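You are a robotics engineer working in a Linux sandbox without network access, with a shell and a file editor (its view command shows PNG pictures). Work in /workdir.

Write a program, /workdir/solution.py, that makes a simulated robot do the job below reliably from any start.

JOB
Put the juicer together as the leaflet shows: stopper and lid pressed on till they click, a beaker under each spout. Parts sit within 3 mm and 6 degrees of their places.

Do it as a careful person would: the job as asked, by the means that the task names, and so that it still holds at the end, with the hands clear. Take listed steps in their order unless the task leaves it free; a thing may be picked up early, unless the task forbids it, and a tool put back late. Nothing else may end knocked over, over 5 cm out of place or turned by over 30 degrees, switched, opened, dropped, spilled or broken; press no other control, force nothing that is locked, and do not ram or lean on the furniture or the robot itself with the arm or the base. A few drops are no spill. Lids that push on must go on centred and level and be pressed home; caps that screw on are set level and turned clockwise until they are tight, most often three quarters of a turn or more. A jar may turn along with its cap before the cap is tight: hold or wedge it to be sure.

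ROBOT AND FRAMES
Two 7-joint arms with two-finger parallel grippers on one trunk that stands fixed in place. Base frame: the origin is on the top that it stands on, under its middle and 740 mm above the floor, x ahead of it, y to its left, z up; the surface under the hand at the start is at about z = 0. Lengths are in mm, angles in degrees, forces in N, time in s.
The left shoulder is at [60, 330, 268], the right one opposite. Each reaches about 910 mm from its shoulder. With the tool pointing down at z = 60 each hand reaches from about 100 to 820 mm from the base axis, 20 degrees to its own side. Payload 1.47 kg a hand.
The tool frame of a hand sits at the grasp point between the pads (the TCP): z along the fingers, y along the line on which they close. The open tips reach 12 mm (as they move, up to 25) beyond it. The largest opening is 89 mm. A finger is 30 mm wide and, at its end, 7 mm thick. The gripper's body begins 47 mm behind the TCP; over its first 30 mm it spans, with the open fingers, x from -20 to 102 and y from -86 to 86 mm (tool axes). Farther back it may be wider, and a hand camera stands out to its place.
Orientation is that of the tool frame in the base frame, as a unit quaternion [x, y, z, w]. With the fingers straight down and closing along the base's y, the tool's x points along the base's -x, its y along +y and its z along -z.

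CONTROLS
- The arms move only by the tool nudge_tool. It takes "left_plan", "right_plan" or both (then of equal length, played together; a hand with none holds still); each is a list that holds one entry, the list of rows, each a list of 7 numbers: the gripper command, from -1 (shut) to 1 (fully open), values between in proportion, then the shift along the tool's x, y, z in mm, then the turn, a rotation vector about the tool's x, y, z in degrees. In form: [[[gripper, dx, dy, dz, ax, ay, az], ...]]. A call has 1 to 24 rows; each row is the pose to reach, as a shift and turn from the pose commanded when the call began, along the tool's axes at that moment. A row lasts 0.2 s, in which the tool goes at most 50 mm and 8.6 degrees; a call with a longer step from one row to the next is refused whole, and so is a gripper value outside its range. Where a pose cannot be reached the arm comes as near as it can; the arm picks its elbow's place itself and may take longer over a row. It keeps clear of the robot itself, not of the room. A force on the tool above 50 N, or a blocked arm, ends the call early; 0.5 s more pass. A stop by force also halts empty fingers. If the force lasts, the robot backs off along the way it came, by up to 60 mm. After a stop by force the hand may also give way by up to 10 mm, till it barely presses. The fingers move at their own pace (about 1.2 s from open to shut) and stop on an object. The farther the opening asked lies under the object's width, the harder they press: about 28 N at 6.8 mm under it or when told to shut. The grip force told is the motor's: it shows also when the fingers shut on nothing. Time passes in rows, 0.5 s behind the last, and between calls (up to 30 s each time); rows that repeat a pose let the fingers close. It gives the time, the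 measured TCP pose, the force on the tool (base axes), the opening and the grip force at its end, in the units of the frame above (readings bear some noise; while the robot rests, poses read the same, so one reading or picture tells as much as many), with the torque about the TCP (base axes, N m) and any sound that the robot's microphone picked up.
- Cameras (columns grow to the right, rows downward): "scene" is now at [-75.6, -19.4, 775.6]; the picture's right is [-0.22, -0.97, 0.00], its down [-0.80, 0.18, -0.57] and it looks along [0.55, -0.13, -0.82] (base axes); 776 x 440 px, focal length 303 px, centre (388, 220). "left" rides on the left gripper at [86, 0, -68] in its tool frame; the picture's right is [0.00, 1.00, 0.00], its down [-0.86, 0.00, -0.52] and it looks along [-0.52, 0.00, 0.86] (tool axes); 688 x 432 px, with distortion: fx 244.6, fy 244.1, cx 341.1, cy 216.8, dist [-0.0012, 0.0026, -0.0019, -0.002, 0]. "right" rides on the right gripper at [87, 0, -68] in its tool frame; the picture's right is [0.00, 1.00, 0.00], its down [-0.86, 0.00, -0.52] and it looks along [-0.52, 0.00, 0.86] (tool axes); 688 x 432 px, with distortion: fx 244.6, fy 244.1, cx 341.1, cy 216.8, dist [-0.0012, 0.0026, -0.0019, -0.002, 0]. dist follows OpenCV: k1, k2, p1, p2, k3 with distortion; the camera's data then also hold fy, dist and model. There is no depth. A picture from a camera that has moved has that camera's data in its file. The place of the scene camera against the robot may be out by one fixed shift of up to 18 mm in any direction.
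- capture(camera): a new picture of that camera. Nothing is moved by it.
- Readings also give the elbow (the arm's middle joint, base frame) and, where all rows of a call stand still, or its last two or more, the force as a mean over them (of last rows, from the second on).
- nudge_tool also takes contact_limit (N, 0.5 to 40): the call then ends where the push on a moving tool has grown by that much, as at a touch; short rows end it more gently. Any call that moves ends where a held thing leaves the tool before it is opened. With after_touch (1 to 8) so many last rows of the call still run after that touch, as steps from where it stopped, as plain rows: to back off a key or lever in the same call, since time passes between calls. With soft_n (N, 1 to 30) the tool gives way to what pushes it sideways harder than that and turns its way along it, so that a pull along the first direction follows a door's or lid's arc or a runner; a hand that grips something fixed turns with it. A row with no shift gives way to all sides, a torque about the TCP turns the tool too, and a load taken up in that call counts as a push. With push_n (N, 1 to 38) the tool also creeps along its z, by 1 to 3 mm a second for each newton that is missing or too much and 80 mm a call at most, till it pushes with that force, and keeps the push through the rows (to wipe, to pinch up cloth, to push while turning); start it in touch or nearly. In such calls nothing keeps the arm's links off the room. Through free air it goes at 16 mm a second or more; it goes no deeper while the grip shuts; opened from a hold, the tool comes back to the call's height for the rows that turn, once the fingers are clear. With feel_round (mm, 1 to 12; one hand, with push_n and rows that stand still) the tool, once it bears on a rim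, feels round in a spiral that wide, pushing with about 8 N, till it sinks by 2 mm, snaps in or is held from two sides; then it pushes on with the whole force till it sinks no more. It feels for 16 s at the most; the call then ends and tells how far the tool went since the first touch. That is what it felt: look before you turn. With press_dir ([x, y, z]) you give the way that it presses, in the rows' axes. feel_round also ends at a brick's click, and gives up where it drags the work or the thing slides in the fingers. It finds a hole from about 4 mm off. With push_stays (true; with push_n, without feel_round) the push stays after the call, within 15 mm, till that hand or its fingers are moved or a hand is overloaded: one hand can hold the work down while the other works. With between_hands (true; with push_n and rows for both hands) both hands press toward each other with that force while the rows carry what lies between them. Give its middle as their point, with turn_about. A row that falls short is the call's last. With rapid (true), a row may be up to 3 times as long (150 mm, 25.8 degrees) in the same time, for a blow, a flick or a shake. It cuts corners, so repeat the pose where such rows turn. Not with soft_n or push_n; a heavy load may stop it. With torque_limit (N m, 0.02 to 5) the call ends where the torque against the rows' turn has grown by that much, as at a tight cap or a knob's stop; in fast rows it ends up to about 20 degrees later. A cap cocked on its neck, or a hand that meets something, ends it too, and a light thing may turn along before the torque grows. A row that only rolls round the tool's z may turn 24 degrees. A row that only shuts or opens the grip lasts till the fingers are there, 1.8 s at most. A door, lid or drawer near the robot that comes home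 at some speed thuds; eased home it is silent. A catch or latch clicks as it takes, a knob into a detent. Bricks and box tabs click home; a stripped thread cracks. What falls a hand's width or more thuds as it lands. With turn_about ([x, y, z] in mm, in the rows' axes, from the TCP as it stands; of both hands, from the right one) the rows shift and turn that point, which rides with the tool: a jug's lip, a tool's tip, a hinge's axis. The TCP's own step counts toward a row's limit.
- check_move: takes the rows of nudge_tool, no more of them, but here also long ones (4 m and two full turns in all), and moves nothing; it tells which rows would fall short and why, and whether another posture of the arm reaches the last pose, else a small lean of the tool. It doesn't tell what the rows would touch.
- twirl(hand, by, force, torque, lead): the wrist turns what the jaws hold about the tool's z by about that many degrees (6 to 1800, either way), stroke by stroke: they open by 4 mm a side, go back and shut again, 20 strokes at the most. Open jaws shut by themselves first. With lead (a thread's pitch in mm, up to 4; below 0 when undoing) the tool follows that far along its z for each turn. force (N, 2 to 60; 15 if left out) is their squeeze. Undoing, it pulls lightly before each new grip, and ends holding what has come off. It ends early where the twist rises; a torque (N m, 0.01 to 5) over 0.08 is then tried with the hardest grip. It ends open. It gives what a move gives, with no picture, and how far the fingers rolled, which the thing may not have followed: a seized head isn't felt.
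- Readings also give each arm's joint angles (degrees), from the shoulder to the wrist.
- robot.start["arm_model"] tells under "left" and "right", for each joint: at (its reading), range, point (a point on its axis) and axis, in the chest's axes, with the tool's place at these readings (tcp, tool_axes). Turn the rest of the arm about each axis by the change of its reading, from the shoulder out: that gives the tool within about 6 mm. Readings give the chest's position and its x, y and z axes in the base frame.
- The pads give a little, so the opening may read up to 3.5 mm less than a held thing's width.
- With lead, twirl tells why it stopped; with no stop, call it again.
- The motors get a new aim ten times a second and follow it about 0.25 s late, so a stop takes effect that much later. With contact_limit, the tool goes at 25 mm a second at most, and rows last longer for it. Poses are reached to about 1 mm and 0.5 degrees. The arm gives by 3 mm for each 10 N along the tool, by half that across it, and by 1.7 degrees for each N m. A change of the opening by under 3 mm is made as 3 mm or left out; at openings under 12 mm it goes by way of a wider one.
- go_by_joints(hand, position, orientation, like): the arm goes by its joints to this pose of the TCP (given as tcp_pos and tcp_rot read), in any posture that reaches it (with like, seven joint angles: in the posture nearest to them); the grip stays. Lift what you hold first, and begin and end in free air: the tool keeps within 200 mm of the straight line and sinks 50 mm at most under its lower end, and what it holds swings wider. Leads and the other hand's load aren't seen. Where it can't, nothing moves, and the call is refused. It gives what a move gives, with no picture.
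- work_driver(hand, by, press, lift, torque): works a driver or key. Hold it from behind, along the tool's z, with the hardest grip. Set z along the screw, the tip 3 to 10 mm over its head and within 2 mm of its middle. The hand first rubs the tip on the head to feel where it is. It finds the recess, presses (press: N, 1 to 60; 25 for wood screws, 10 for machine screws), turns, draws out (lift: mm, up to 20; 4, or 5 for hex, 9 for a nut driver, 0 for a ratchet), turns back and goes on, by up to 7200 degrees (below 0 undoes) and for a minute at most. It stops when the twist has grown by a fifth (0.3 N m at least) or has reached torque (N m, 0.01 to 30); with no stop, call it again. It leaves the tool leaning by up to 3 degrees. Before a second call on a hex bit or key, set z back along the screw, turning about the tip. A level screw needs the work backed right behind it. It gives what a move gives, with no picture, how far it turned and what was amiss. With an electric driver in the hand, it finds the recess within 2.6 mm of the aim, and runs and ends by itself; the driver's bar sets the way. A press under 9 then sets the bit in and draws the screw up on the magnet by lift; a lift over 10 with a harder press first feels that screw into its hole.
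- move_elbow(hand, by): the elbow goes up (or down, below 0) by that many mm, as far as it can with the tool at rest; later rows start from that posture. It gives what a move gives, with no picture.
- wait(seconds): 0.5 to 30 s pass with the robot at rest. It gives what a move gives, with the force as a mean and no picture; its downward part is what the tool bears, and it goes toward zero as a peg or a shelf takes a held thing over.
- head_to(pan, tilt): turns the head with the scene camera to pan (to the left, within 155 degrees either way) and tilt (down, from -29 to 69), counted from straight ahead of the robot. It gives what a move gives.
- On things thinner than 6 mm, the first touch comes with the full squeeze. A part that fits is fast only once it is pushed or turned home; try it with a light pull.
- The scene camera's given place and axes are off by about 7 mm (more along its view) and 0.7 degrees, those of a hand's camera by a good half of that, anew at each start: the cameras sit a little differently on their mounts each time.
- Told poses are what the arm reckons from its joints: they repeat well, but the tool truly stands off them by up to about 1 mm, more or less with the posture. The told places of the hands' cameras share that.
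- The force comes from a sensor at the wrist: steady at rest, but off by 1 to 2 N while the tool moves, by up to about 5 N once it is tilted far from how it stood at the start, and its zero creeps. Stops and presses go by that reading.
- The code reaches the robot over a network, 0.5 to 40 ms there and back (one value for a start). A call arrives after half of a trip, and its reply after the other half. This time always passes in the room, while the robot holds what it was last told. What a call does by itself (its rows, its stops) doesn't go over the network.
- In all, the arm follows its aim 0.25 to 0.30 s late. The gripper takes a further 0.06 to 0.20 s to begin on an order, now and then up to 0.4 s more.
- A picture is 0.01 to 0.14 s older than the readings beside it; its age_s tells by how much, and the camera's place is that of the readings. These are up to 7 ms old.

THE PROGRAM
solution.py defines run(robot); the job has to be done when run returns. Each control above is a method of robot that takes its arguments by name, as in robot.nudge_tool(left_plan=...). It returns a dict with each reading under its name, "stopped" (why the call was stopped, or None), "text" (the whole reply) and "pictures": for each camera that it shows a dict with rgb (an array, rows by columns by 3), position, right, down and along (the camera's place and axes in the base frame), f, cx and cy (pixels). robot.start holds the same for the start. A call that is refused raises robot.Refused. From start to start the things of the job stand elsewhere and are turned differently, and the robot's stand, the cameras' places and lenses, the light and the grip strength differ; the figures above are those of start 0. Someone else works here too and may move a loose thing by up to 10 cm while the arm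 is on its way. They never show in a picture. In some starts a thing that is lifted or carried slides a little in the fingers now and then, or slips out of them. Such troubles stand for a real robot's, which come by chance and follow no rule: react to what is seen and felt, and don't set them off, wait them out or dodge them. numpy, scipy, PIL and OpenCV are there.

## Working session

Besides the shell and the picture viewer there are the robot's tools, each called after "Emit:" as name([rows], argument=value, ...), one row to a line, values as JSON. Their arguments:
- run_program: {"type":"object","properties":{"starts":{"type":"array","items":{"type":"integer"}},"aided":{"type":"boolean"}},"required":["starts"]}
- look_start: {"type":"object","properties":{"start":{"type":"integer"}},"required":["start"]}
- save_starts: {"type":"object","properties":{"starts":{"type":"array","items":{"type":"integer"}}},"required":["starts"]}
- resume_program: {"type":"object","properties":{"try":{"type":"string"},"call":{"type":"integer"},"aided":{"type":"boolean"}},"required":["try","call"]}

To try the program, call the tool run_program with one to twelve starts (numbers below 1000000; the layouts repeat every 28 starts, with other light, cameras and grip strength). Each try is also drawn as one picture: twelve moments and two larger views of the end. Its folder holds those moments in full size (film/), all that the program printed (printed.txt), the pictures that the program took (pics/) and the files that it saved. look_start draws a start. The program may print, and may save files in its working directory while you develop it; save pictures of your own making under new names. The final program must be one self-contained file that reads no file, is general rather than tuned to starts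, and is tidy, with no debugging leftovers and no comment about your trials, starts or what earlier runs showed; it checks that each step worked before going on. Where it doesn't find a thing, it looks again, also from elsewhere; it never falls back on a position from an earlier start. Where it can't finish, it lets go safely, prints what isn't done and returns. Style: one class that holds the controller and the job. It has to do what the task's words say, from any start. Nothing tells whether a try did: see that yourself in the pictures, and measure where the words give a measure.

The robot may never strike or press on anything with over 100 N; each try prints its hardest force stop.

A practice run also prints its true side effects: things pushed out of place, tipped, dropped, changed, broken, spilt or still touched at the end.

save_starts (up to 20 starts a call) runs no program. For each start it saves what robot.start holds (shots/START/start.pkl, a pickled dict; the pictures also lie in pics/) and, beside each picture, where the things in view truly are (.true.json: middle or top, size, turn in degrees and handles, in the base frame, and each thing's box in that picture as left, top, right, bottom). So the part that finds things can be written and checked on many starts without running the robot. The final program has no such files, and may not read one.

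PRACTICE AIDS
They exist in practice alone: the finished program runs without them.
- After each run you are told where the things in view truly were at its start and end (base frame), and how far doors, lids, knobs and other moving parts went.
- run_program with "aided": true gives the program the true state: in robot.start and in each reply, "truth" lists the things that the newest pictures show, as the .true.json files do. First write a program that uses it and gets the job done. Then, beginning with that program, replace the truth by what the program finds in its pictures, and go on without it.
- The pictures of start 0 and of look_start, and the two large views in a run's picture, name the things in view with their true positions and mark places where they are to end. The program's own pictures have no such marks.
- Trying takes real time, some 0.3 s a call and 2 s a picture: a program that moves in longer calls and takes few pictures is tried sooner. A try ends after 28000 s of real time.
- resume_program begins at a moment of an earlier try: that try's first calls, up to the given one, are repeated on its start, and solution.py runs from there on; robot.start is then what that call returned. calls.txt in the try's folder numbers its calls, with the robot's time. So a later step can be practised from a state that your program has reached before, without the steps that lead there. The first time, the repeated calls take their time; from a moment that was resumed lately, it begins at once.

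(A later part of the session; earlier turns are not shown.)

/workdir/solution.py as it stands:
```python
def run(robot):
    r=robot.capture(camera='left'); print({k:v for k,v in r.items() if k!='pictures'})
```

```bash
cd /workdir && wc -l src/*.py && ls dev runs | head -150 && cat dev/build.py && cat dev/dbg.py
```

```text
    82 src/a_geom.py
   407 src/b_model.py
   533 src/c_vis.py
  1082 src/d_job.py
  2104 total
dev:
__pycache__
build.py
dbg.py
dv.py
ed.py
exp_drag.py
exp_push.py
exp_self.py
kin0.py
lg.sh
lib0.py
m1.py
m2.py
m3.py
m4.py
mont.py
old
t1.py
t10.py
t11.py
t12.py
t13.py
t14.py
t15.py
t16.py
t17.py
t18.py
t19.py
t2.py
t20.py
t21.py
t22.py
t23.py
t24.py
t25.py
t26.py
t27.py
t28.py
t29.py
t3.py
t30.py
t31.py
t32.py
t33.py
t34.py
t35.py
t36.py
t37.py
t38.py
t39.py
t4.py
t40.py
t41.py
t42.py
t43.py
t44.py
t45.py
t46.py
t5.py
t6.py
t7.py
t8.py
t9.py
truth.py
vis0.py
x5.json

runs:
002_start1
004_start0
005_start0
006_start0
007_start0
008_start0
009_start31
009_start35
009_start36
009_start41
009_start47
009_start55
010_start0
010_start41
010_start47
011_start47
012_start22
013_start22
014_start22
015_start28
015_start50
016_start56
016_start59
016_start60
016_start62
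016_start63
016_start64
016_start69
016_start76
016_start78
016_start80
016_start81
016_start83
017_start24
018_start56
018_start59
018_start60
018_start62
018_start63
018_start64
018_start78
018_start83
018_start85
018_start89
018_start94
018_start96
019_start114
019_start120
019_start121
019_start123
019_start124
019_start126
019_start127
019_start128
019_start129
019_start130
019_start131
019_start133
020_start140
020_start142
020_start145
020_start147
020_start148
020_start149
020_start152
020_start158
020_start163
020_start166
021_start142
022_start142
import sys,glob,re
s=''.join(open(f).read() for f in sorted(glob.glob('/workdir/src/[a-e]_*.py')))
if 'final' in sys.argv: s=''.join(l for l in s.splitlines(True) if not l.rstrip().endswith('#D'))
else: s+='\n'+open('/workdir/dev/dbg.py').read()+'\n'+'\n'.join(sys.argv[1:])+'\n'
s=re.sub(r'\n{4,}','\n\n\n',s)
open('/workdir/solution.py','w').write(s); compile(s,'solution.py','exec'); print(len(s.splitlines()),'lines')
import os, time, pickle, sys
os.environ['OMP_NUM_THREADS']='1'
cv2.setNumThreads(1)
np.set_printoptions(precision=1,suppress=True,linewidth=200,legacy='1.25')
class D:
    n=0; t0=time.time(); pics=[]; land=[]; fails=0; out=None; stages=[]
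    def log(*a):
        D.out=D.out or open('dbg.txt','w'); print(f'[{D.n}]',*a,file=D.out,flush=True)
    def call(j,c,a):
        D.n+=1; r=j.reading
        if r.get('stopped') and 'as much as was asked' not in r['stopped']: D.log('STOPPED',c,r['stopped'],j.tool(j.hand)[:3,3])
        if r.get('heard'): D.log('heard',r['heard'])
    def route(h,c,legs):
        if c>25: D.log("route",h,round(c,1),legs and [(len(l.joints),round(float(l.room.min()))) for l in legs])
    def landed(j,h,q=None):
        e=twist(j.tool(h)@inverse(j.aim[h])); e[:3]=j.tool(h)[:3,3]-j.aim[h][:3,3]; D.land.append((D.n,h,q is not None,e,j.joints(h),j.reading[h+'_contact_force'],j.tool(h)))
        if norm(e[:2])>2.5 or (q is not None and abs(q-j.joints(h)).max()>20): D.log('LANDED',h,e,j.joints(h),q)
    def look(j,p,reply):
        D.n+=1; p.n=D.n; p.gap=j.gap(p.hand)
        D.pics.append(dict(n=D.n,hand=p.hand,tool=p.tool,gap=p.gap,mount=p.mount.pose.copy(),things=[(t.kind,t.pose.copy()) for t in j.things()],held=j.held and (j.held.part.kind,j.held.place.copy(),j.held.pinch),table=j.table.get(p.hand),truth=reply.get("truth")))
    def note(p,kind,frame,tag,fit):
        next(e for e in D.pics if e['n']==p.n).setdefault('fits',[]).append((kind,frame.copy(),tag,fit))
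    def tracked(j,p,t,before,fit,w):
        D.log('track',t.kind+'+'*bool(t.riders),p.hand[0],f'[{p.n}] fit {fit:.2f} w {w:.0f}',twist(inverse(before)@t.pose)); D.note(p,t.kind,t.pose,'track',fit)
    def held(j,p,exp,tag,f):
        h=j.held; D.log('held',h.part.kind,f'gap {p.gap} {tag} {f:.2f}',twist(inverse(exp@h.pinch)@h.seen.pose@h.pinch)); D.note(p,h.part.kind,h.seen.pose,tag,f)
    def show(t): return f'{t.fit:.2f}@{middle(t.kind,t.pose)}t{tilt_of(t.pose):.0f}'
    def recognised(j,part,c): D.log('recognise',part.kind,*map(D.show,c))
    def measured(j,part,places):
        e=inverse(seat(j.goal))@part.pose; D.log('sits',part.kind,len(places),e[:3,3],f'tilt {tilt_of(e):.1f} turn {yaw_of(e):.1f}')
    def surveyed(j,c):
        D.log('survey wall',j.walls,{h:twist(m.pose) for h,m in j.mounts.items()})
        for t in j.things():
            if t in () or any(t is x for x in c): D.log('    ',t.kind,D.show(t),round(float(yaw_of(t.pose)),1),'next',[round(float(x.fit),2) for x in c if x.kind==t.kind and not any(x is y for y in j.things())])
        for t in j.leaflets: D.log('    ',t.kind,t.pose[:2,3],round(float(yaw_of(t.pose)),1))
        pickle.dump((j.heights,j.walls,[(t.kind,t.pose) for t in j.things()],j.arms),open(f'map{j.tours}.pkl','wb'))
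    def trouble(j,t):
        D.fails+=1; D.log('TROUBLE',t); D.save()
        if D.fails>MAXFAIL: raise SystemError('too many troubles')
    def save(): pickle.dump((D.pics,D.land),open('log.pkl','wb'))
    def stage(j,s):
        D.log('== done',s,'clock',j.reading['clock'],'real',round(time.time()-D.t0),'cpu',round(time.process_time())); D.save()
        D.log('   base',j.base.pose[:2,3],round(float(yaw_of(j.base.pose)),2))
        if s==STOPAFTER: raise SystemError('stop')
MAXFAIL=5; STOPAFTER=None
_run=run
def run(robot):
    try: _run(robot)
    except SystemError as e: print('ABORT',e)
    finally: D.save()
```

```bash
cd /workdir && cat src/a_geom.py src/b_model.py
```

```text
"""Puts the juicer together as its leaflet shows.

The hand cameras find the parts by their colours and outlines. Every part is looked at again before it is
taken, in the hand, and in its seat. Grasps are chosen by reach and by the room round the hand.
Lengths are in mm, angles in degrees, and poses are 4 x 4 matrices in the base frame.
"""
from contextlib import suppress
from functools import lru_cache
from itertools import product
from types import SimpleNamespace as Record

import cv2
import numpy as np
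from scipy import linalg, ndimage
from scipy.spatial.transform import Rotation


# ---------------------------------------------------------------- poses

def pose(position=(0, 0, 0), turn=(0, 0, 0)):
    """Pose(s) from a position and a rotation vector."""
    position, turn = np.broadcast_arrays(np.asarray(position, float), np.asarray(turn, float))
    result = np.zeros(position.shape[:-1] + (4, 4))
    result[..., :3, :3] = Rotation.from_rotvec(turn.reshape(-1, 3), degrees=True).as_matrix().reshape(
        turn.shape + (3,))
    result[..., :3, 3] = position
    result[..., 3, 3] = 1
    return result


def upright(x=0, y=0, z=0, yaw=0):
    x, y, z, yaw = np.broadcast_arrays(x, y, z, yaw)
    return pose(np.stack([x, y, z], -1), np.stack([0 * yaw, 0 * yaw, yaw], -1))


def raised(frame, height):
    return upright(z=height) @ frame


def inverse(frame):
    return np.linalg.inv(frame)


def twist(frame):
    """Position and rotation vector of a pose, as six numbers."""
    return np.r_[frame[:3, 3], Rotation.from_matrix(frame[:3, :3]).as_rotvec(degrees=True)]


def carry(frame, points):
    """Points given in a frame (or in each of several), seen from outside."""
    return points @ np.swapaxes(frame[..., :3, :3], -1, -2) + frame[..., None, :3, 3]


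def level_axes(frame, point):
    """The base's axes at a point, seen from a frame."""
    return inverse(frame) @ pose(point)


def yaw_of(frame):
    return np.degrees(np.arctan2(frame[..., 1, 0], frame[..., 0, 0]))


def tilt_of(frame):
    return np.degrees(np.arccos(np.clip(frame[2, 2], -1, 1)))


def wrap(angle, period=360):
    return (angle + period / 2) % period - period / 2


def norm(vectors):
    return np.linalg.norm(vectors, axis=-1)


def circle(radius, z, x=0, y=0, count=36):
    angle = np.linspace(0, 2 * np.pi, count, endpoint=False)
    return np.c_[x + radius * np.cos(angle), y + radius * np.sin(angle), np.full(count, z)]


def corners(box):
    return np.array([[x, y, z] for x in box[0:2] for y in box[2:4] for z in box[4:6]], float)


# ---------------------------------------------------------------- the parts

def shape(lathes, boxes=(), spots=(), lines=()):
    """A part as turned profiles (x, y, [(radius, height), ...]), boxes and coloured spots."""
    walls = [(x, y, *a, *b) for x, y, profile in lathes for a, b in zip(profile, profile[1:])]
    rings = [(x, y, *point) for x, y, profile in lathes for point in dict.fromkeys(profile) if point[0]]
    lines = list(lines) + [(c[i], c[i | bit]) for c in map(corners, boxes)
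                           for i in range(8) for bit in (1, 2, 4) if not i & bit]
    return Record(walls=walls, rings=rings, lines=lines, boxes=list(boxes), spots=list(spots))


def streak(start, end, count):
    return np.linspace(start, end, count)


# A part's frame stands under its axis. The tower of the base, the key of the bowl and the tab of the lid
# lie along +y, the juice spout along +x and the wipers of the cage along x.
SHAPES = {
    'base': shape([(0, 0, [(73, 0), (74, 82), (65.5, 118), (65.5, 126), (61.5, 126), (58.6, 118), (0, 118)]),
                   (0, 0, [(6.6, 118), (6.6, 148), (0, 148)])],
                  [(-17, 17, 66, 87.7, 118, 198), (-15, 15, 74, 86, 20, 118)],
                  [('red', circle(35, 119, count=16)), ('dark', streak((-12, 83, 199), (12, 83, 199), 8))]),
    'bowl': shape([(0, 0, [(8.3, 4), (54.4, 4), (56.4, 62), (59.5, 62), (57.8, 0)]),
                   (87, 0, [(10.5, 27), (10.5, 40.2), (7.8, 40.2), (7.8, 27)])],
                  [(-4.5, 4.5, 59.4, 75.3, 8, 54.7), (-105, -59.4, -15, 15, 9, 31)],
                  [('dark', streak((-70, 0, 32), (-100, 0, 32), 6)), ('dark', streak((0, 65, 55), (0, 71, 55), 3)),
                   ('dark', streak((66, 0, 28), (102, 0, 28), 6)), ('glass', circle(30, 5, count=12))]),
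    'stopper': shape([(0, 0, [(0, 0), (6, 0), (6.5, 10), (10.9, 10), (10.8, 25.5), (0, 25.5)])],
                     spots=[('orange', circle(6, 26, count=8)), ('orange', circle(11.2, 18, count=8))]),
    'cage': shape([(0, 0, [(53.4, 55), (53.6, 71), (50.3, 71), (49.3, 55)]),
                   (0, 0, [(51.5, 0), (53, 8.7), (46.9, 8.7), (46.7, 0)])],
                  spots=[('white', circle(52, 71.1, count=24))]
                  + [('orange', streak((x, 0, 14), (x, 0, 50), 12)) for x in (-50, 50)],
                  lines=[carry(upright(yaw=yaw), np.array([(50, y, 12), (50, y, 52)]))
                         for yaw in range(0, 360, 60) for y in (-3.5, 3.5)]),
    'strainer': shape([(0, 0, [(31.2, 0), (47.6, 65.8), (47.7, 85), (43.8, 85), (44, 65.8), (29.3, 0)])],
                      spots=[('brown', circle(45.7, 85.1))]),
    'auger': shape([(0, 0, [(0, 0), (23.4, 0), (36, 52), (8.9, 72), (9, 96.5), (0, 98)])],
                   spots=[('dark', circle(24, 62, count=16))]),
    'lid': shape([(0, 0, [(64.5, 0), (60.1, 52.6), (0, 52.6)]),
                  (0, -28, [(23.1, 52.6), (23.2, 115), (20.7, 115)])],
                 [(-4.5, 4.5, 64, 75.6, 4, 22)],
                 [('red', streak((0, 67, 22.1), (0, 73, 22.1), 4)), ('glass', circle(45, 53, count=12))]),
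    'pusher': shape([(0, 0, [(0, 0), (18.1, 0), (19.4, 60), (24.8, 60), (24.5, 77.3), (0, 77.3)])],
                    spots=[('dark', circle(r, z, count=12)) for r, z in ((20, 78), (25, 68), (19.5, 25))]),
    'beaker': shape([(0, 0, [(0, 0), (25.6, 0), (28.6, 100), (25.8, 100), (23, 4), (0, 4)])],
                    spots=[('white', circle(27.2, 100.1))]),
    'holder': shape([], [(-22.5, 22.5, -22.5, 22.5, 0, 16)], [('white', circle(16, 16.1, count=12))]),
    'leaflet': shape([], [(0, 1, -210, 210, 0, 301)]),
}

# The outline of the wide open fingers in the tool's frame, by which a hand camera is set true.
SHAPES['fingers'] = shape([], lines=[np.multiply(line, (1, side, 1)) for side in (-1, 1) for line in (
    [(-14.5, 44.5, 8), (-14.5, 44.5, -23)], [(-12, 44.5, 10.2), (12, 44.5, 10.2)], [(15, 52, 10), (15, 52, -3)],
    [(15, 52.8, -7), (15, 52.8, -26)], [(-15, 48, -28.4), (-15, 51, -28.4)])])

# The circle by which a part is first spotted: its height and radius, and a colour and the radius it shows at.
MARKS = {
    'base': (126, 65, 'red', 35), 'bowl': (4, 54.4, 'glass', 30), 'stopper': (25.5, 10.8, 'orange', 6),
    'cage': (71, 52, 'white', 52), 'strainer': (85, 45.7, 'brown', 45.7), 'auger': (52, 36, 'dark', 24),
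    'lid': (52.6, 60, 'glass', 45), 'pusher': (77.3, 24.5, 'dark', 16), 'beaker': (100, 27.2, 'white', 27.2),
    'holder': (16, 24, 'white', 16),
}

# What a hand has to keep clear of: tubes (x, y, inner and outer radius, z from, to) and boxes.
SOLIDS = {
    'base': ([(0, 0, 0, 74, 0, 92), (0, 0, 0, 71, 92, 108), (0, 0, 0, 67, 108, 126), (0, 0, 0, 7, 126, 148)],
             [(-17, 17, 66, 88, 20, 198), (-25, 25, -86, -66, 20, 66)]),
    'bowl': ([(0, 0, 55.5, 59.5, 0, 62), (0, 0, 0, 58, 0, 4), (87, 0, 0, 10.5, 27, 40)],
             [(-4.5, 4.5, 59, 75.5, 8, 55), (-105, -59, -15, 15, 9, 31), (59, 107, -9.5, 9.5, 8.5, 27.5)]),
    'stopper': ([(0, 0, 0, 11, 0, 26)], []),
    'cage': ([(0, 0, 49.5, 53.6, 0, 71)], []),
    'strainer': ([(0, 0, 43.8, 47.7, 50, 85), (0, 0, 0, 43, 28, 50), (0, 0, 0, 37, 0, 28)], []),
    'auger': ([(0, 0, 0, 9, 70, 98), (0, 0, 0, 24, 60, 70), (0, 0, 0, 37, 0, 60)], []),
    'lid': ([(0, -28, 0, 23.2, 52, 115), (0, 0, 0, 63, 0, 52.6)], [(-4.5, 4.5, 60, 76, 0, 22)]),
    'pusher': ([(0, 0, 0, 25, 60, 78), (0, 0, 0, 19.5, 0, 60)], []),
    'beaker': ([(0, 0, 25.6, 28.6, 0, 100)], []),
    'holder': ([], [(-22.5, 22.5, -22.5, 22.5, 0, 16)]),
    'leaflet': ([], [(-4, 170, -212, 212, -3, 305)]),
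    'column': ([(0, 0, 0, 64, 0, 20), (0, 0, 0, 50, 20, 210)], []),
    'post': ([(0, 0, 0, 47, 0, 105), (0, 0, 0, 26, 105, 800)], []),
}


def hold(height, depth, gaps, leans, radius=0, y=0):
    """A way to hold a part: across it, or by a pinch at some radius, with the hand leaning either way from its axis.

    The gaps are the width between the pads and the openings to come and to leave with.
    """
    return Record(at=(0, y, height), depth=depth, width=gaps[0], come=gaps[1], leave=gaps[2],
                  leans=sorted({side * lean for lean in leans for side in (-1, 1)}), radii=sorted({-radius, radius}))


# How a part is taken.
GRIPS = {
    'bowl': hold(52, 20, (5.5, 24, 17), (0, 15), radius=56.7),
    'stopper': hold(19, 13, (21.5, 40, 31), (0, 15, 30, 45)),
    'cage': hold(63, 16, (6, 22, 16), (0, 10), radius=50.7),
    'strainer': hold(77, 16, (6, 22, 16), (0, 8), radius=44.4),
    'auger': hold(88, 19, (18, 38, 30), (0, 15, 30, 45, 65, 85)),
    'lid': hold(100, 30, (47, 68, 60), (0, 15, 30, 45, 65), y=-28),
    'pusher': hold(69, 26, (49, 68, 62), (0, 15, 30, 45, 65)),
    'beaker': hold(87, 26, (56, 74, 68), (0, 15, 30, 45, 60, 75)),
}

# And how when it has fallen over.
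FALLEN_GRIPS = {
    'stopper': [hold(11, -6, (21.5, 42, 34), (45,)), hold(22, 8, (21.5, 42, 31), (75, 90, 105)),
                hold(14.5, -6, (21.5, 42, 34), (135,))],
    'cage': [hold(63, 16, (7.5, 26, 20), (0, 15, 30, 45), radius=50.7),
             hold(6, 14, (8, 26, 20), (150, 165, 180), radius=49.5)],
    'strainer': [hold(77, 16, (7.5, 26, 20), (0, 15, 30, 45), radius=44.4),
                 hold(6, 20, (71, 89, 85), range(60, 166, 15))],
    'auger': [hold(88, 19, (18, 38, 30), range(30, 106, 15)), hold(45, 20, (72, 89, 85), range(45, 136, 15))],
    'pusher': [hold(69, 22, (49, 68, 62), range(30, 106, 15)), hold(30, 20, (38, 60, 52), range(60, 151, 15))],
    'beaker': [hold(80, 26, (56, 76, 68), range(30, 91, 15)), hold(40, 26, (54, 76, 68), range(45, 151, 15))],
}

# How a part that has fallen over can lie: two points (radius, height) of its outline that touch the table.
LYING = {
    'stopper': [((10.9, 10), (10.8, 25.5)), ((10.8, 25.5), (0, 25.5))],
    'cage': [((53, 9), (53.6, 71)), ((53.6, 71), (0, 71))],
    'strainer': [((31.2, 0), (47.6, 65.8)), ((47.7, 85), (0, 85))],
    'auger': [((23.4, 0), (37, 50)), ((37, 50), (9, 96))],
    'pusher': [((18.1, 0), (24.8, 60)), ((24.5, 77.3), (0, 77.3))],
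    'beaker': [((25.6, 0), (28.6, 100)), ((28.6, 100), (0, 100))],
}

# How a thing is pushed: the opening, the force at which the hand gives up, and how far the hand gives way.
# A round thing is pushed with the corners of both finger tips, so far behind its axis and so high.
PUSHES = {'beaker': Record(opening=28, force=6, lag=0, behind=26.2, height=50),
          'base': Record(opening=28, force=36, lag=10, behind=75.4, height=55),
          'holder': Record(opening=0, force=15, lag=0)}
PUSH_LEANS = np.array([-50, -40, -30, -20, -10, -3, 3, 12, 25, 40, 55, 70])
SHOVE = 44                                      # how far a thing may be pushed out of the way

# The leaflet's steps: the part, what it sits on and where, and from how high above that it goes down.
STEPS = (
    ('bowl', 'base', (0, 0, 118), 97), ('stopper', 'bowl', (87, 0, 30), 45), ('cage', 'bowl', (0, 0, 5), 80),
    ('strainer', 'bowl', (0, 0, 5.3), 92), ('auger', 'base', (0, 0, 123), 105), ('lid', 'bowl', (0, 0, 57.5), 63),
    ('pusher', 'lid', (0, -28, 54.5), 78), ('beaker', 'base', (112.7, 0, 0), 90),
    ('beaker', 'base', (-112.7, 0, 0), 90),
)
LEANING = pose((0, 0, 4), (0, 30, 0))           # a leaflet's sheet, from the middle of its lower edge
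MIDDLE = (340, 0)                               # where both hands reach well
PICK_RISE = 90                                  # from how high a hand comes down on a part
TRIES = ((0, 0), (0, 0), (1.5, 0), (-1.5, 0), (0, 1.5), (0, -1.5))      # shifts to try if a part does not go in
SHOWS = 0.42                                    # the fit from which a part counts as seen
SURVEY = ((450, 90, -90), (450, 380, -90), (450, 690, -90), (330, 720, 90), (330, 400, 90), (330, 60, 90))
SNAP_TRAVEL = {'stopper': 3, 'lid': 3}          # how far above home a part may rest before it clicks
LET_DOWN = {'cage': 4, 'strainer': 4, 'pusher': 8}      # and how far it is let go, as the fingers get no lower

# The map of the table: its cells, and the height taken for what cannot be seen past.
GROUND = np.s_[-150:800:10, -1250:1000:10]
CLUTTER_TOP = 280

# After what turn about its axis a part looks the same again; the others are round.
PERIOD = {'base': 360, 'bowl': 360, 'lid': 360, 'cage': 180, 'holder': 90}

# Limits of log brightness, log red over green and log blue over green, all against the table's.
COLOURS = {
    'table': ((-0.9, 0.35), (-0.05, 0.045), (-0.07, 0.04)),
    'white': ((-0.45, 1), (0.025, 0.2), (0.035, 0.2)),
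    'glass': ((-0.9, -0.25), (-0.03, 0.11), (0.055, 0.22)),
    'dark': ((-4, -0.75), (-0.04, 0.3), (-0.06, 0.3)),
    'red': ((-4, -0.6), (0.42, 3), (-0.2, 0.3)),
    'orange': ((-1.4, 0.1), (0.36, 1.2), (-3, -0.22)),
    'brown': ((-1.7, -0.35), (0.13, 0.54), (-0.7, -0.06)),
}

# How far off a pose may be: three shifts and three turns.
JITTER = (0.4, 0.4, 0.4, 0.06, 0.06, 0.06)      # a told camera pose, from picture to picture
MOUNT = (5, 5, 5, 0.4, 0.4, 0.4)                # a camera on its mount
FINGERS = (0.2, 0.2, 0.4, 0.1, 0.1, 0.1)        # the open fingers in the tool's frame
STANDING = (10, 10, 0.01, 0.01, 0.01, 10)       # a part on the table
KNOWN = (1, 1, 0.01, 0.01, 0.01, 0.5)           # a part that was measured before
BUILT = (1, 1, 0.01, 0.01, 0.01, 0.12)          # the juicer, measured many times
RIDING = (0.6, 0.6, 0.01, 0.01, 0.01, 0.6)      # one of its parts against the others
SEATED = (2, 2, 2, 1.5, 1.5, 3)                 # a part that was just let go
GRIPPED = (0.8, 0.5, 0.8, 0.7, 0.8, 1)          # a part in the fingers, about the middle of the grip
SLID = (4, 0.6, 4, 1.5, 5, 4)                   # the same after it has slid
SWUNG = (6, 0.6, 6, 2, 25, 8)                   # and after it has swung round
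MOVED = (45, 45, 0.01, 0.01, 0.01, 15)          # the juicer after someone has moved it
ASKEW = (8, 8, 10, 10, 10, 10)                  # a part that fell onto its seat

HANDS = {'right': -1, 'left': 1}                # and the side that each is on
OTHER = {'right': 'left', 'left': 'right'}
HEADINGS = np.arange(0, 360, 15)
WIDE = 89                                       # the largest opening
CAMERA = np.array([[86, 0, -68]])               # in the tool's frame
WRIST = 247                                     # behind the TCP
JOINT_MARGINS = np.array([5, 5, 5, 4, 20, 6, 22])
JOINT_LEVERS = np.array([10, 10, 6, 8, 5, 6, 2.5])      # mm of the hand's way for each degree
LINK_RADII = np.array([56] * 2 + [54] * 3 + [68] + [52] * 2 + [44] * 3 + [52] + [50, 45, 42])
SWINGING, LOWER_ARM = np.s_[3:], np.s_[5:]      # which of those may meet things, and the robot itself
ROOMY = 12                                      # with less room than this, a hand feels its way
UNFIT = 100                                     # the cost of what cannot be done

# How a part is pressed home with the finger tips: the opening, the height of its top and the hand's headings.
PRESSES = {'stopper': (0, 25.5, HEADINGS), 'lid': (54, 52.6, np.array([-100, -90, -80, 80, 90, 100]))}


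@lru_cache(maxsize=None)
def part_points(kind):
    """Points round the outside of a part."""
    tubes, boxes = SOLIDS[kind]
    return np.vstack([circle(outer, z, x, y, 16) for x, y, _, outer, z0, z1 in tubes for z in np.linspace(z0, z1, 3)]
                     + [corners(box) for box in boxes])


def middle(kind, frame):
    """The point half way up a part's axis."""
    return frame[..., :3, 3] + frame[..., :3, 2] * part_points(kind)[:, 2].max() / 2


def on_table(kind, frame):
    return middle(kind, frame)[2] < 100


def has_fallen(thing):
    return thing.kind in LYING and tilt_of(thing.pose) > 20 and on_table(thing.kind, thing.pose)


def grips_for(part):
    return FALLEN_GRIPS[part.kind] if has_fallen(part) else [GRIPS[part.kind]]


def beaker_places(base):
    return base @ pose([offset for kind, _, offset, _ in STEPS if kind == 'beaker'])


def lying_poses(kind):
    """The poses in which a part can lie on the table with its middle over the origin."""
    for (r0, z0), (r1, z1) in LYING.get(kind, ()):
        frame = pose(turn=(0, np.degrees(np.arctan2(z1 - z0, r1 - r0)), 0))
        yield upright(-middle(kind, frame)[0], 0, -frame[2, :3] @ (r0, 0, z0)) @ frame


def distance(points, kind, frame, far=100):
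    """Distance of points from a part, up to a limit; below zero inside."""
    tubes, boxes = SOLIDS[kind]
    local = (points - frame[:3, 3]) @ frame[:3, :3]
    near = ((local > part_points(kind).min(0) - far) & (local < part_points(kind).max(0) + far)).all(-1)
    x, y, z = local[near].T.astype(np.float32)
    gaps = [[np.maximum(np.hypot(x - cx, y - cy) - outer, inner - np.hypot(x - cx, y - cy) if inner else -99),
             np.maximum(z0 - z, z - z1)] for cx, cy, inner, outer, z0, z1 in tubes]
    gaps += [[np.maximum(low - v, v - high) for v, low, high in zip((x, y, z), box[::2], box[1::2])] for box in boxes]
    result = np.full(near.shape, float(far))
    result[near] = np.min([np.sqrt(sum(np.maximum(g, 0) ** 2 for g in gap)) + np.minimum(np.max(gap, 0), 0)
                           for gap in gaps], 0)
    return result


# ---------------------------------------------------------------- the hand

def tip_reach(gap):
    """How far the finger tips stand beyond the TCP."""
    return 55 * np.sqrt(1 - ((gap / 2 - 9) / 55) ** 2) - 30


def finger_boxes(gap, tip=None):
    half, tip = gap / 2, tip or tip_reach(gap)
    right = [(half, half + 8, tip - 17, tip), (half, half + 10, tip - 40, tip - 17),
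             (half, half + 26, tip - 62, tip - 40), (half, half + 44, tip - 85, tip - 62)]
    return [(-15, 15, *sorted((side * a, side * b)), z0, z1) for a, b, z0, z1 in right for side in (-1, 1)]


def box_points(box, spacing):
    """Points all over a box's faces."""
    axes = [np.linspace(low, high, int(np.ceil((high - low) / spacing)) + 1) for low, high in zip(box[::2], box[1::2])]
    points = np.stack(np.meshgrid(*axes), -1).reshape(-1, 3)
    return points[((points == box[::2]) | (points == box[1::2])).any(1)]


def hand_points(gap, tip=None, spacing=15):
    """Points all over the fingers, the gripper's body, the camera and its bracket, in the tool's frame."""
    housing = [(-22, 22, -54, 54, -75, -46), (-38, 38, -50, 50, -150, -75), (-60, -38, -19, 19, -118, -75),
               (76, 112, -23, 23, -100, -60), (38, 100, -20, 20, -150, -100)]
    return np.vstack([box_points(box, spacing) for box in finger_boxes(gap, tip)]
                     + [box_points(box, 1.3 * spacing) for box in housing])


def tool_pose(position, heading, lean=0):
    """The tool pointing down with its camera looking along a heading; a lean above zero lifts the camera."""
    lean = np.multiply.outer(lean, (0, 1, 0))
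    return pose(position) @ upright(yaw=heading) @ pose(turn=lean) @ pose(turn=(0, 180, 0))


def grasps(part):
    """A part's grasps, by lean and radius and then by heading.

    Each has the tool and the grip's middle in the part's frame, and a cost. The lid's tab should be in view.
    """
    grip = part.grip
    lean, radius, heading = (table.ravel() for table in np.meshgrid(grip.leans, grip.radii, HEADINGS, indexing='ij'))
    pinches = pose(grip.at) @ upright(yaw=heading) @ upright(y=radius)
    tools = pinches @ tool_pose((0, 0, 0), 0, lean) @ upright(z=grip.depth / 2 - tip_reach(grip.width))
    if grip is GRIPS['stopper']:
        tools = raised(tools, 5 * (abs(lean) > 40)) @ upright(z=-2 * (abs(lean) > 40))
    costs = (wrap(lean, 180) / 30) ** 2 * (grip is GRIPS[part.kind] or len(grip.radii) > 1)
    costs += 2.5 * (1 + np.sin(np.radians(heading))) * (part.kind == 'lid')
    return Record(tools=tools, pinches=pinches, leans=lean, costs=costs)


def ways_out(tools, pinches, depth, rise):
    """Ways from grips to where the hand hovers, each as six shifts of which the fourth is clear of the place.

    They begin along the part's axis, back along the tool, and to either side.
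    """
    lift = np.array([0, 0, 6.0])
    clear = lift + np.stack([pinches[:, :3, 2] * (depth + 12), tools[:, :3, 2] * -45,
                             pinches[:, :3, 0] * 55, pinches[:, :3, 0] * -55])
    hover = np.maximum(clear + lift, [-np.inf, -np.inf, rise])
    return np.stack([0 * clear, 0 * clear + lift, (lift + clear) / 2, clear, (clear + hover) / 2, hover], 2)


def pushes(kind, end, headings, lengths):
    """Pushes of a round thing along headings, each with all leans: its poses before and after, and the tool's after."""
    push, frames = PUSHES[kind], upright(*end[:2, 3], 0, headings)[:, None]
    starts = frames @ upright(x=-np.reshape(lengths, (-1, 1))) @ inverse(frames) @ end
    side = np.sign(PUSH_LEANS)
    tools = (frames @ upright(-push.behind, 0, push.height) @ tool_pose((0, 0, 0), 90 + 90 * side, PUSH_LEANS)
             @ upright(-12 * side, 0, 3 - tip_reach(push.opening)))
    return np.repeat(starts[:, 0], len(side), 0), np.tile(end, (tools[..., 0, 0].size, 1, 1)), np.vstack(tools)


# ---------------------------------------------------------------- the arms

def read_arm(start, hand):
    model = start['arm_model'][hand]
    chest = pose(start['chest position'])
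    chest[:3, :3] = np.transpose(start['chest axes'])
    tool = pose(model['tcp'])
    tool[:3, :3] = Rotation.from_matrix(np.transpose(model['tool_axes'])).as_matrix()
    axes = np.array(model['axis']) @ chest[:3, :3].T
    arm = Record(at=np.array(model['at']), limits=np.array(model['range']), tool=chest @ tool,
                 points=carry(chest, np.array(model['point'])), axes=axes / norm(axes)[:, None])
    arm.foot = upright(*arm.points[0, :2])
    arm.parking = tool_pose((250, HANDS[hand] * 740, 420), HANDS[hand] * 150)
    arm.waiting = link_spheres(arm, solve(arm, arm.parking[None])[0])[0]
    return arm


def forward(arm, joints):
    """For rows of joint angles: the tool's pose, and a point and the axis of each joint."""
    frame, points, axes = np.tile(np.eye(4), (len(joints), 1, 1)), [], []
    for point, axis, angle in zip(arm.points, arm.axes, (joints - arm.at).T):
        points.append(carry(frame, point[None])[:, 0])
        axes.append(frame[:, :3, :3] @ axis)
        frame = frame @ pose(point, angle[:, None] * axis) @ pose(-point)
    return frame @ arm.tool, np.stack(points, 1), np.stack(axes, 1)


def solve(arm, targets):
    """Joint angles that reach tool poses with the elbow straight up, and by how much they miss."""
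    wrist = targets[:, :3, 3] - WRIST * targets[:, :3, 2] - arm.points[0]
    bearing = np.degrees(np.arctan2(wrist[:, 1], wrist[:, 0]))
    heading = np.degrees(np.arctan2(targets[:, 1, 1], targets[:, 0, 1])) - 90
    joints = np.tile([0, 0, 0, 100, 0, 80, 0.], (len(targets), 1))
    sense = np.sign(arm.axes[0, 2])
    joints[:, 0], joints[:, 6] = sense * bearing, wrap(sense * (bearing - heading) + 180)
    free = [0, 1, 3, 4, 5, 6]
    for _ in range(16):
        tool, points, axes = forward(arm, joints)
        turn = Rotation.from_matrix(targets[:, :3, :3] @ np.swapaxes(tool[:, :3, :3], 1, 2)).as_rotvec()
        error = np.c_[targets[:, :3, 3] - tool[:, :3, 3], 200 * turn]
        effect = np.concatenate([np.cross(axes, tool[:, None, :3, 3] - points), 200 * axes], 2)[:, free]
        step = np.degrees(np.linalg.solve(effect @ np.swapaxes(effect, 1, 2) + 100 * np.eye(6),
                                          effect @ error[..., None])[..., 0])
        joints[:, free] += step / np.maximum(1, abs(step).max(1) / 25)[:, None]
    joints[:, 6] = wrap(joints[:, 6])
    return joints, norm(error)


def strain(arm, joints, miss):
    """A cost for postures that are stretched, out of reach or near a joint's end."""
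    room = np.minimum(joints - arm.limits[:, 0], arm.limits[:, 1] - joints) - JOINT_MARGINS
    stretch = np.maximum(1 - joints[:, 3] / 70, 0)
    return UNFIT * ((miss > 1) | (room < 0).any(1)) + 3 * (np.maximum(1 - room / 15, 0) ** 2).sum(1) + 6 * stretch


def postures_round(arm, tool):
    """Joint angles that put the tool above and beside a pose, drawn into the arm's reach or, the last, well in."""
    shifts = np.vstack([np.outer([50, 110, 180, 260], (0, 0, 1)), circle(60, 30, count=6), circle(110, 140, count=6),
                        np.outer([430, 500] - tool[2, 3], (0, 0, 1))])
    tools = pose(shifts) @ tool
    wrist = tools[:, :3, 3] - WRIST * tools[:, :3, 2] - arm.points[0]
    out, most = norm(wrist[:, :2]), np.sqrt(np.maximum(680 ** 2 - wrist[:, 2] ** 2, 9e4))
    most[-2:] = 380
    tools[:, :2, 3] += wrist[:, :2] * (np.clip(out, 260, most) / out - 1)[:, None]
    joints, miss = solve(arm, tools)
    within = ((joints > arm.limits[:, 0] + 2) & (joints < arm.limits[:, 1] - 2)).all(1)
    return joints[within & (miss < 1) & (tools[:, 2, 3] < 520)]


def link_spheres(arm, joints):
    """Centres of the spheres, of LINK_RADII, that stand for an arm from shoulder to flange."""
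    tool, points, axes = forward(arm, joints)
    shoulder, upper, elbow, wrist = points[:, 1], points[:, 2], points[:, 3], points[:, 4]
    centres = [shoulder + side * axes[:, 1] for side in (-40, 40)]
    centres += [shoulder + share * (upper - shoulder) for share in (0.3, 0.55, 0.8)] + [elbow]
    forearm = axes[:, 4] * np.sign((arm.points[4] - arm.points[3]) @ arm.axes[4])
    centres += [wrist - back * forearm for back in (300, 240, 180, 120, 60, 0)]
    centres += [tool[:, :3, 3] - back * tool[:, :3, 2] for back in (WRIST, 205, 165)]
    return np.stack(centres, 1)
```

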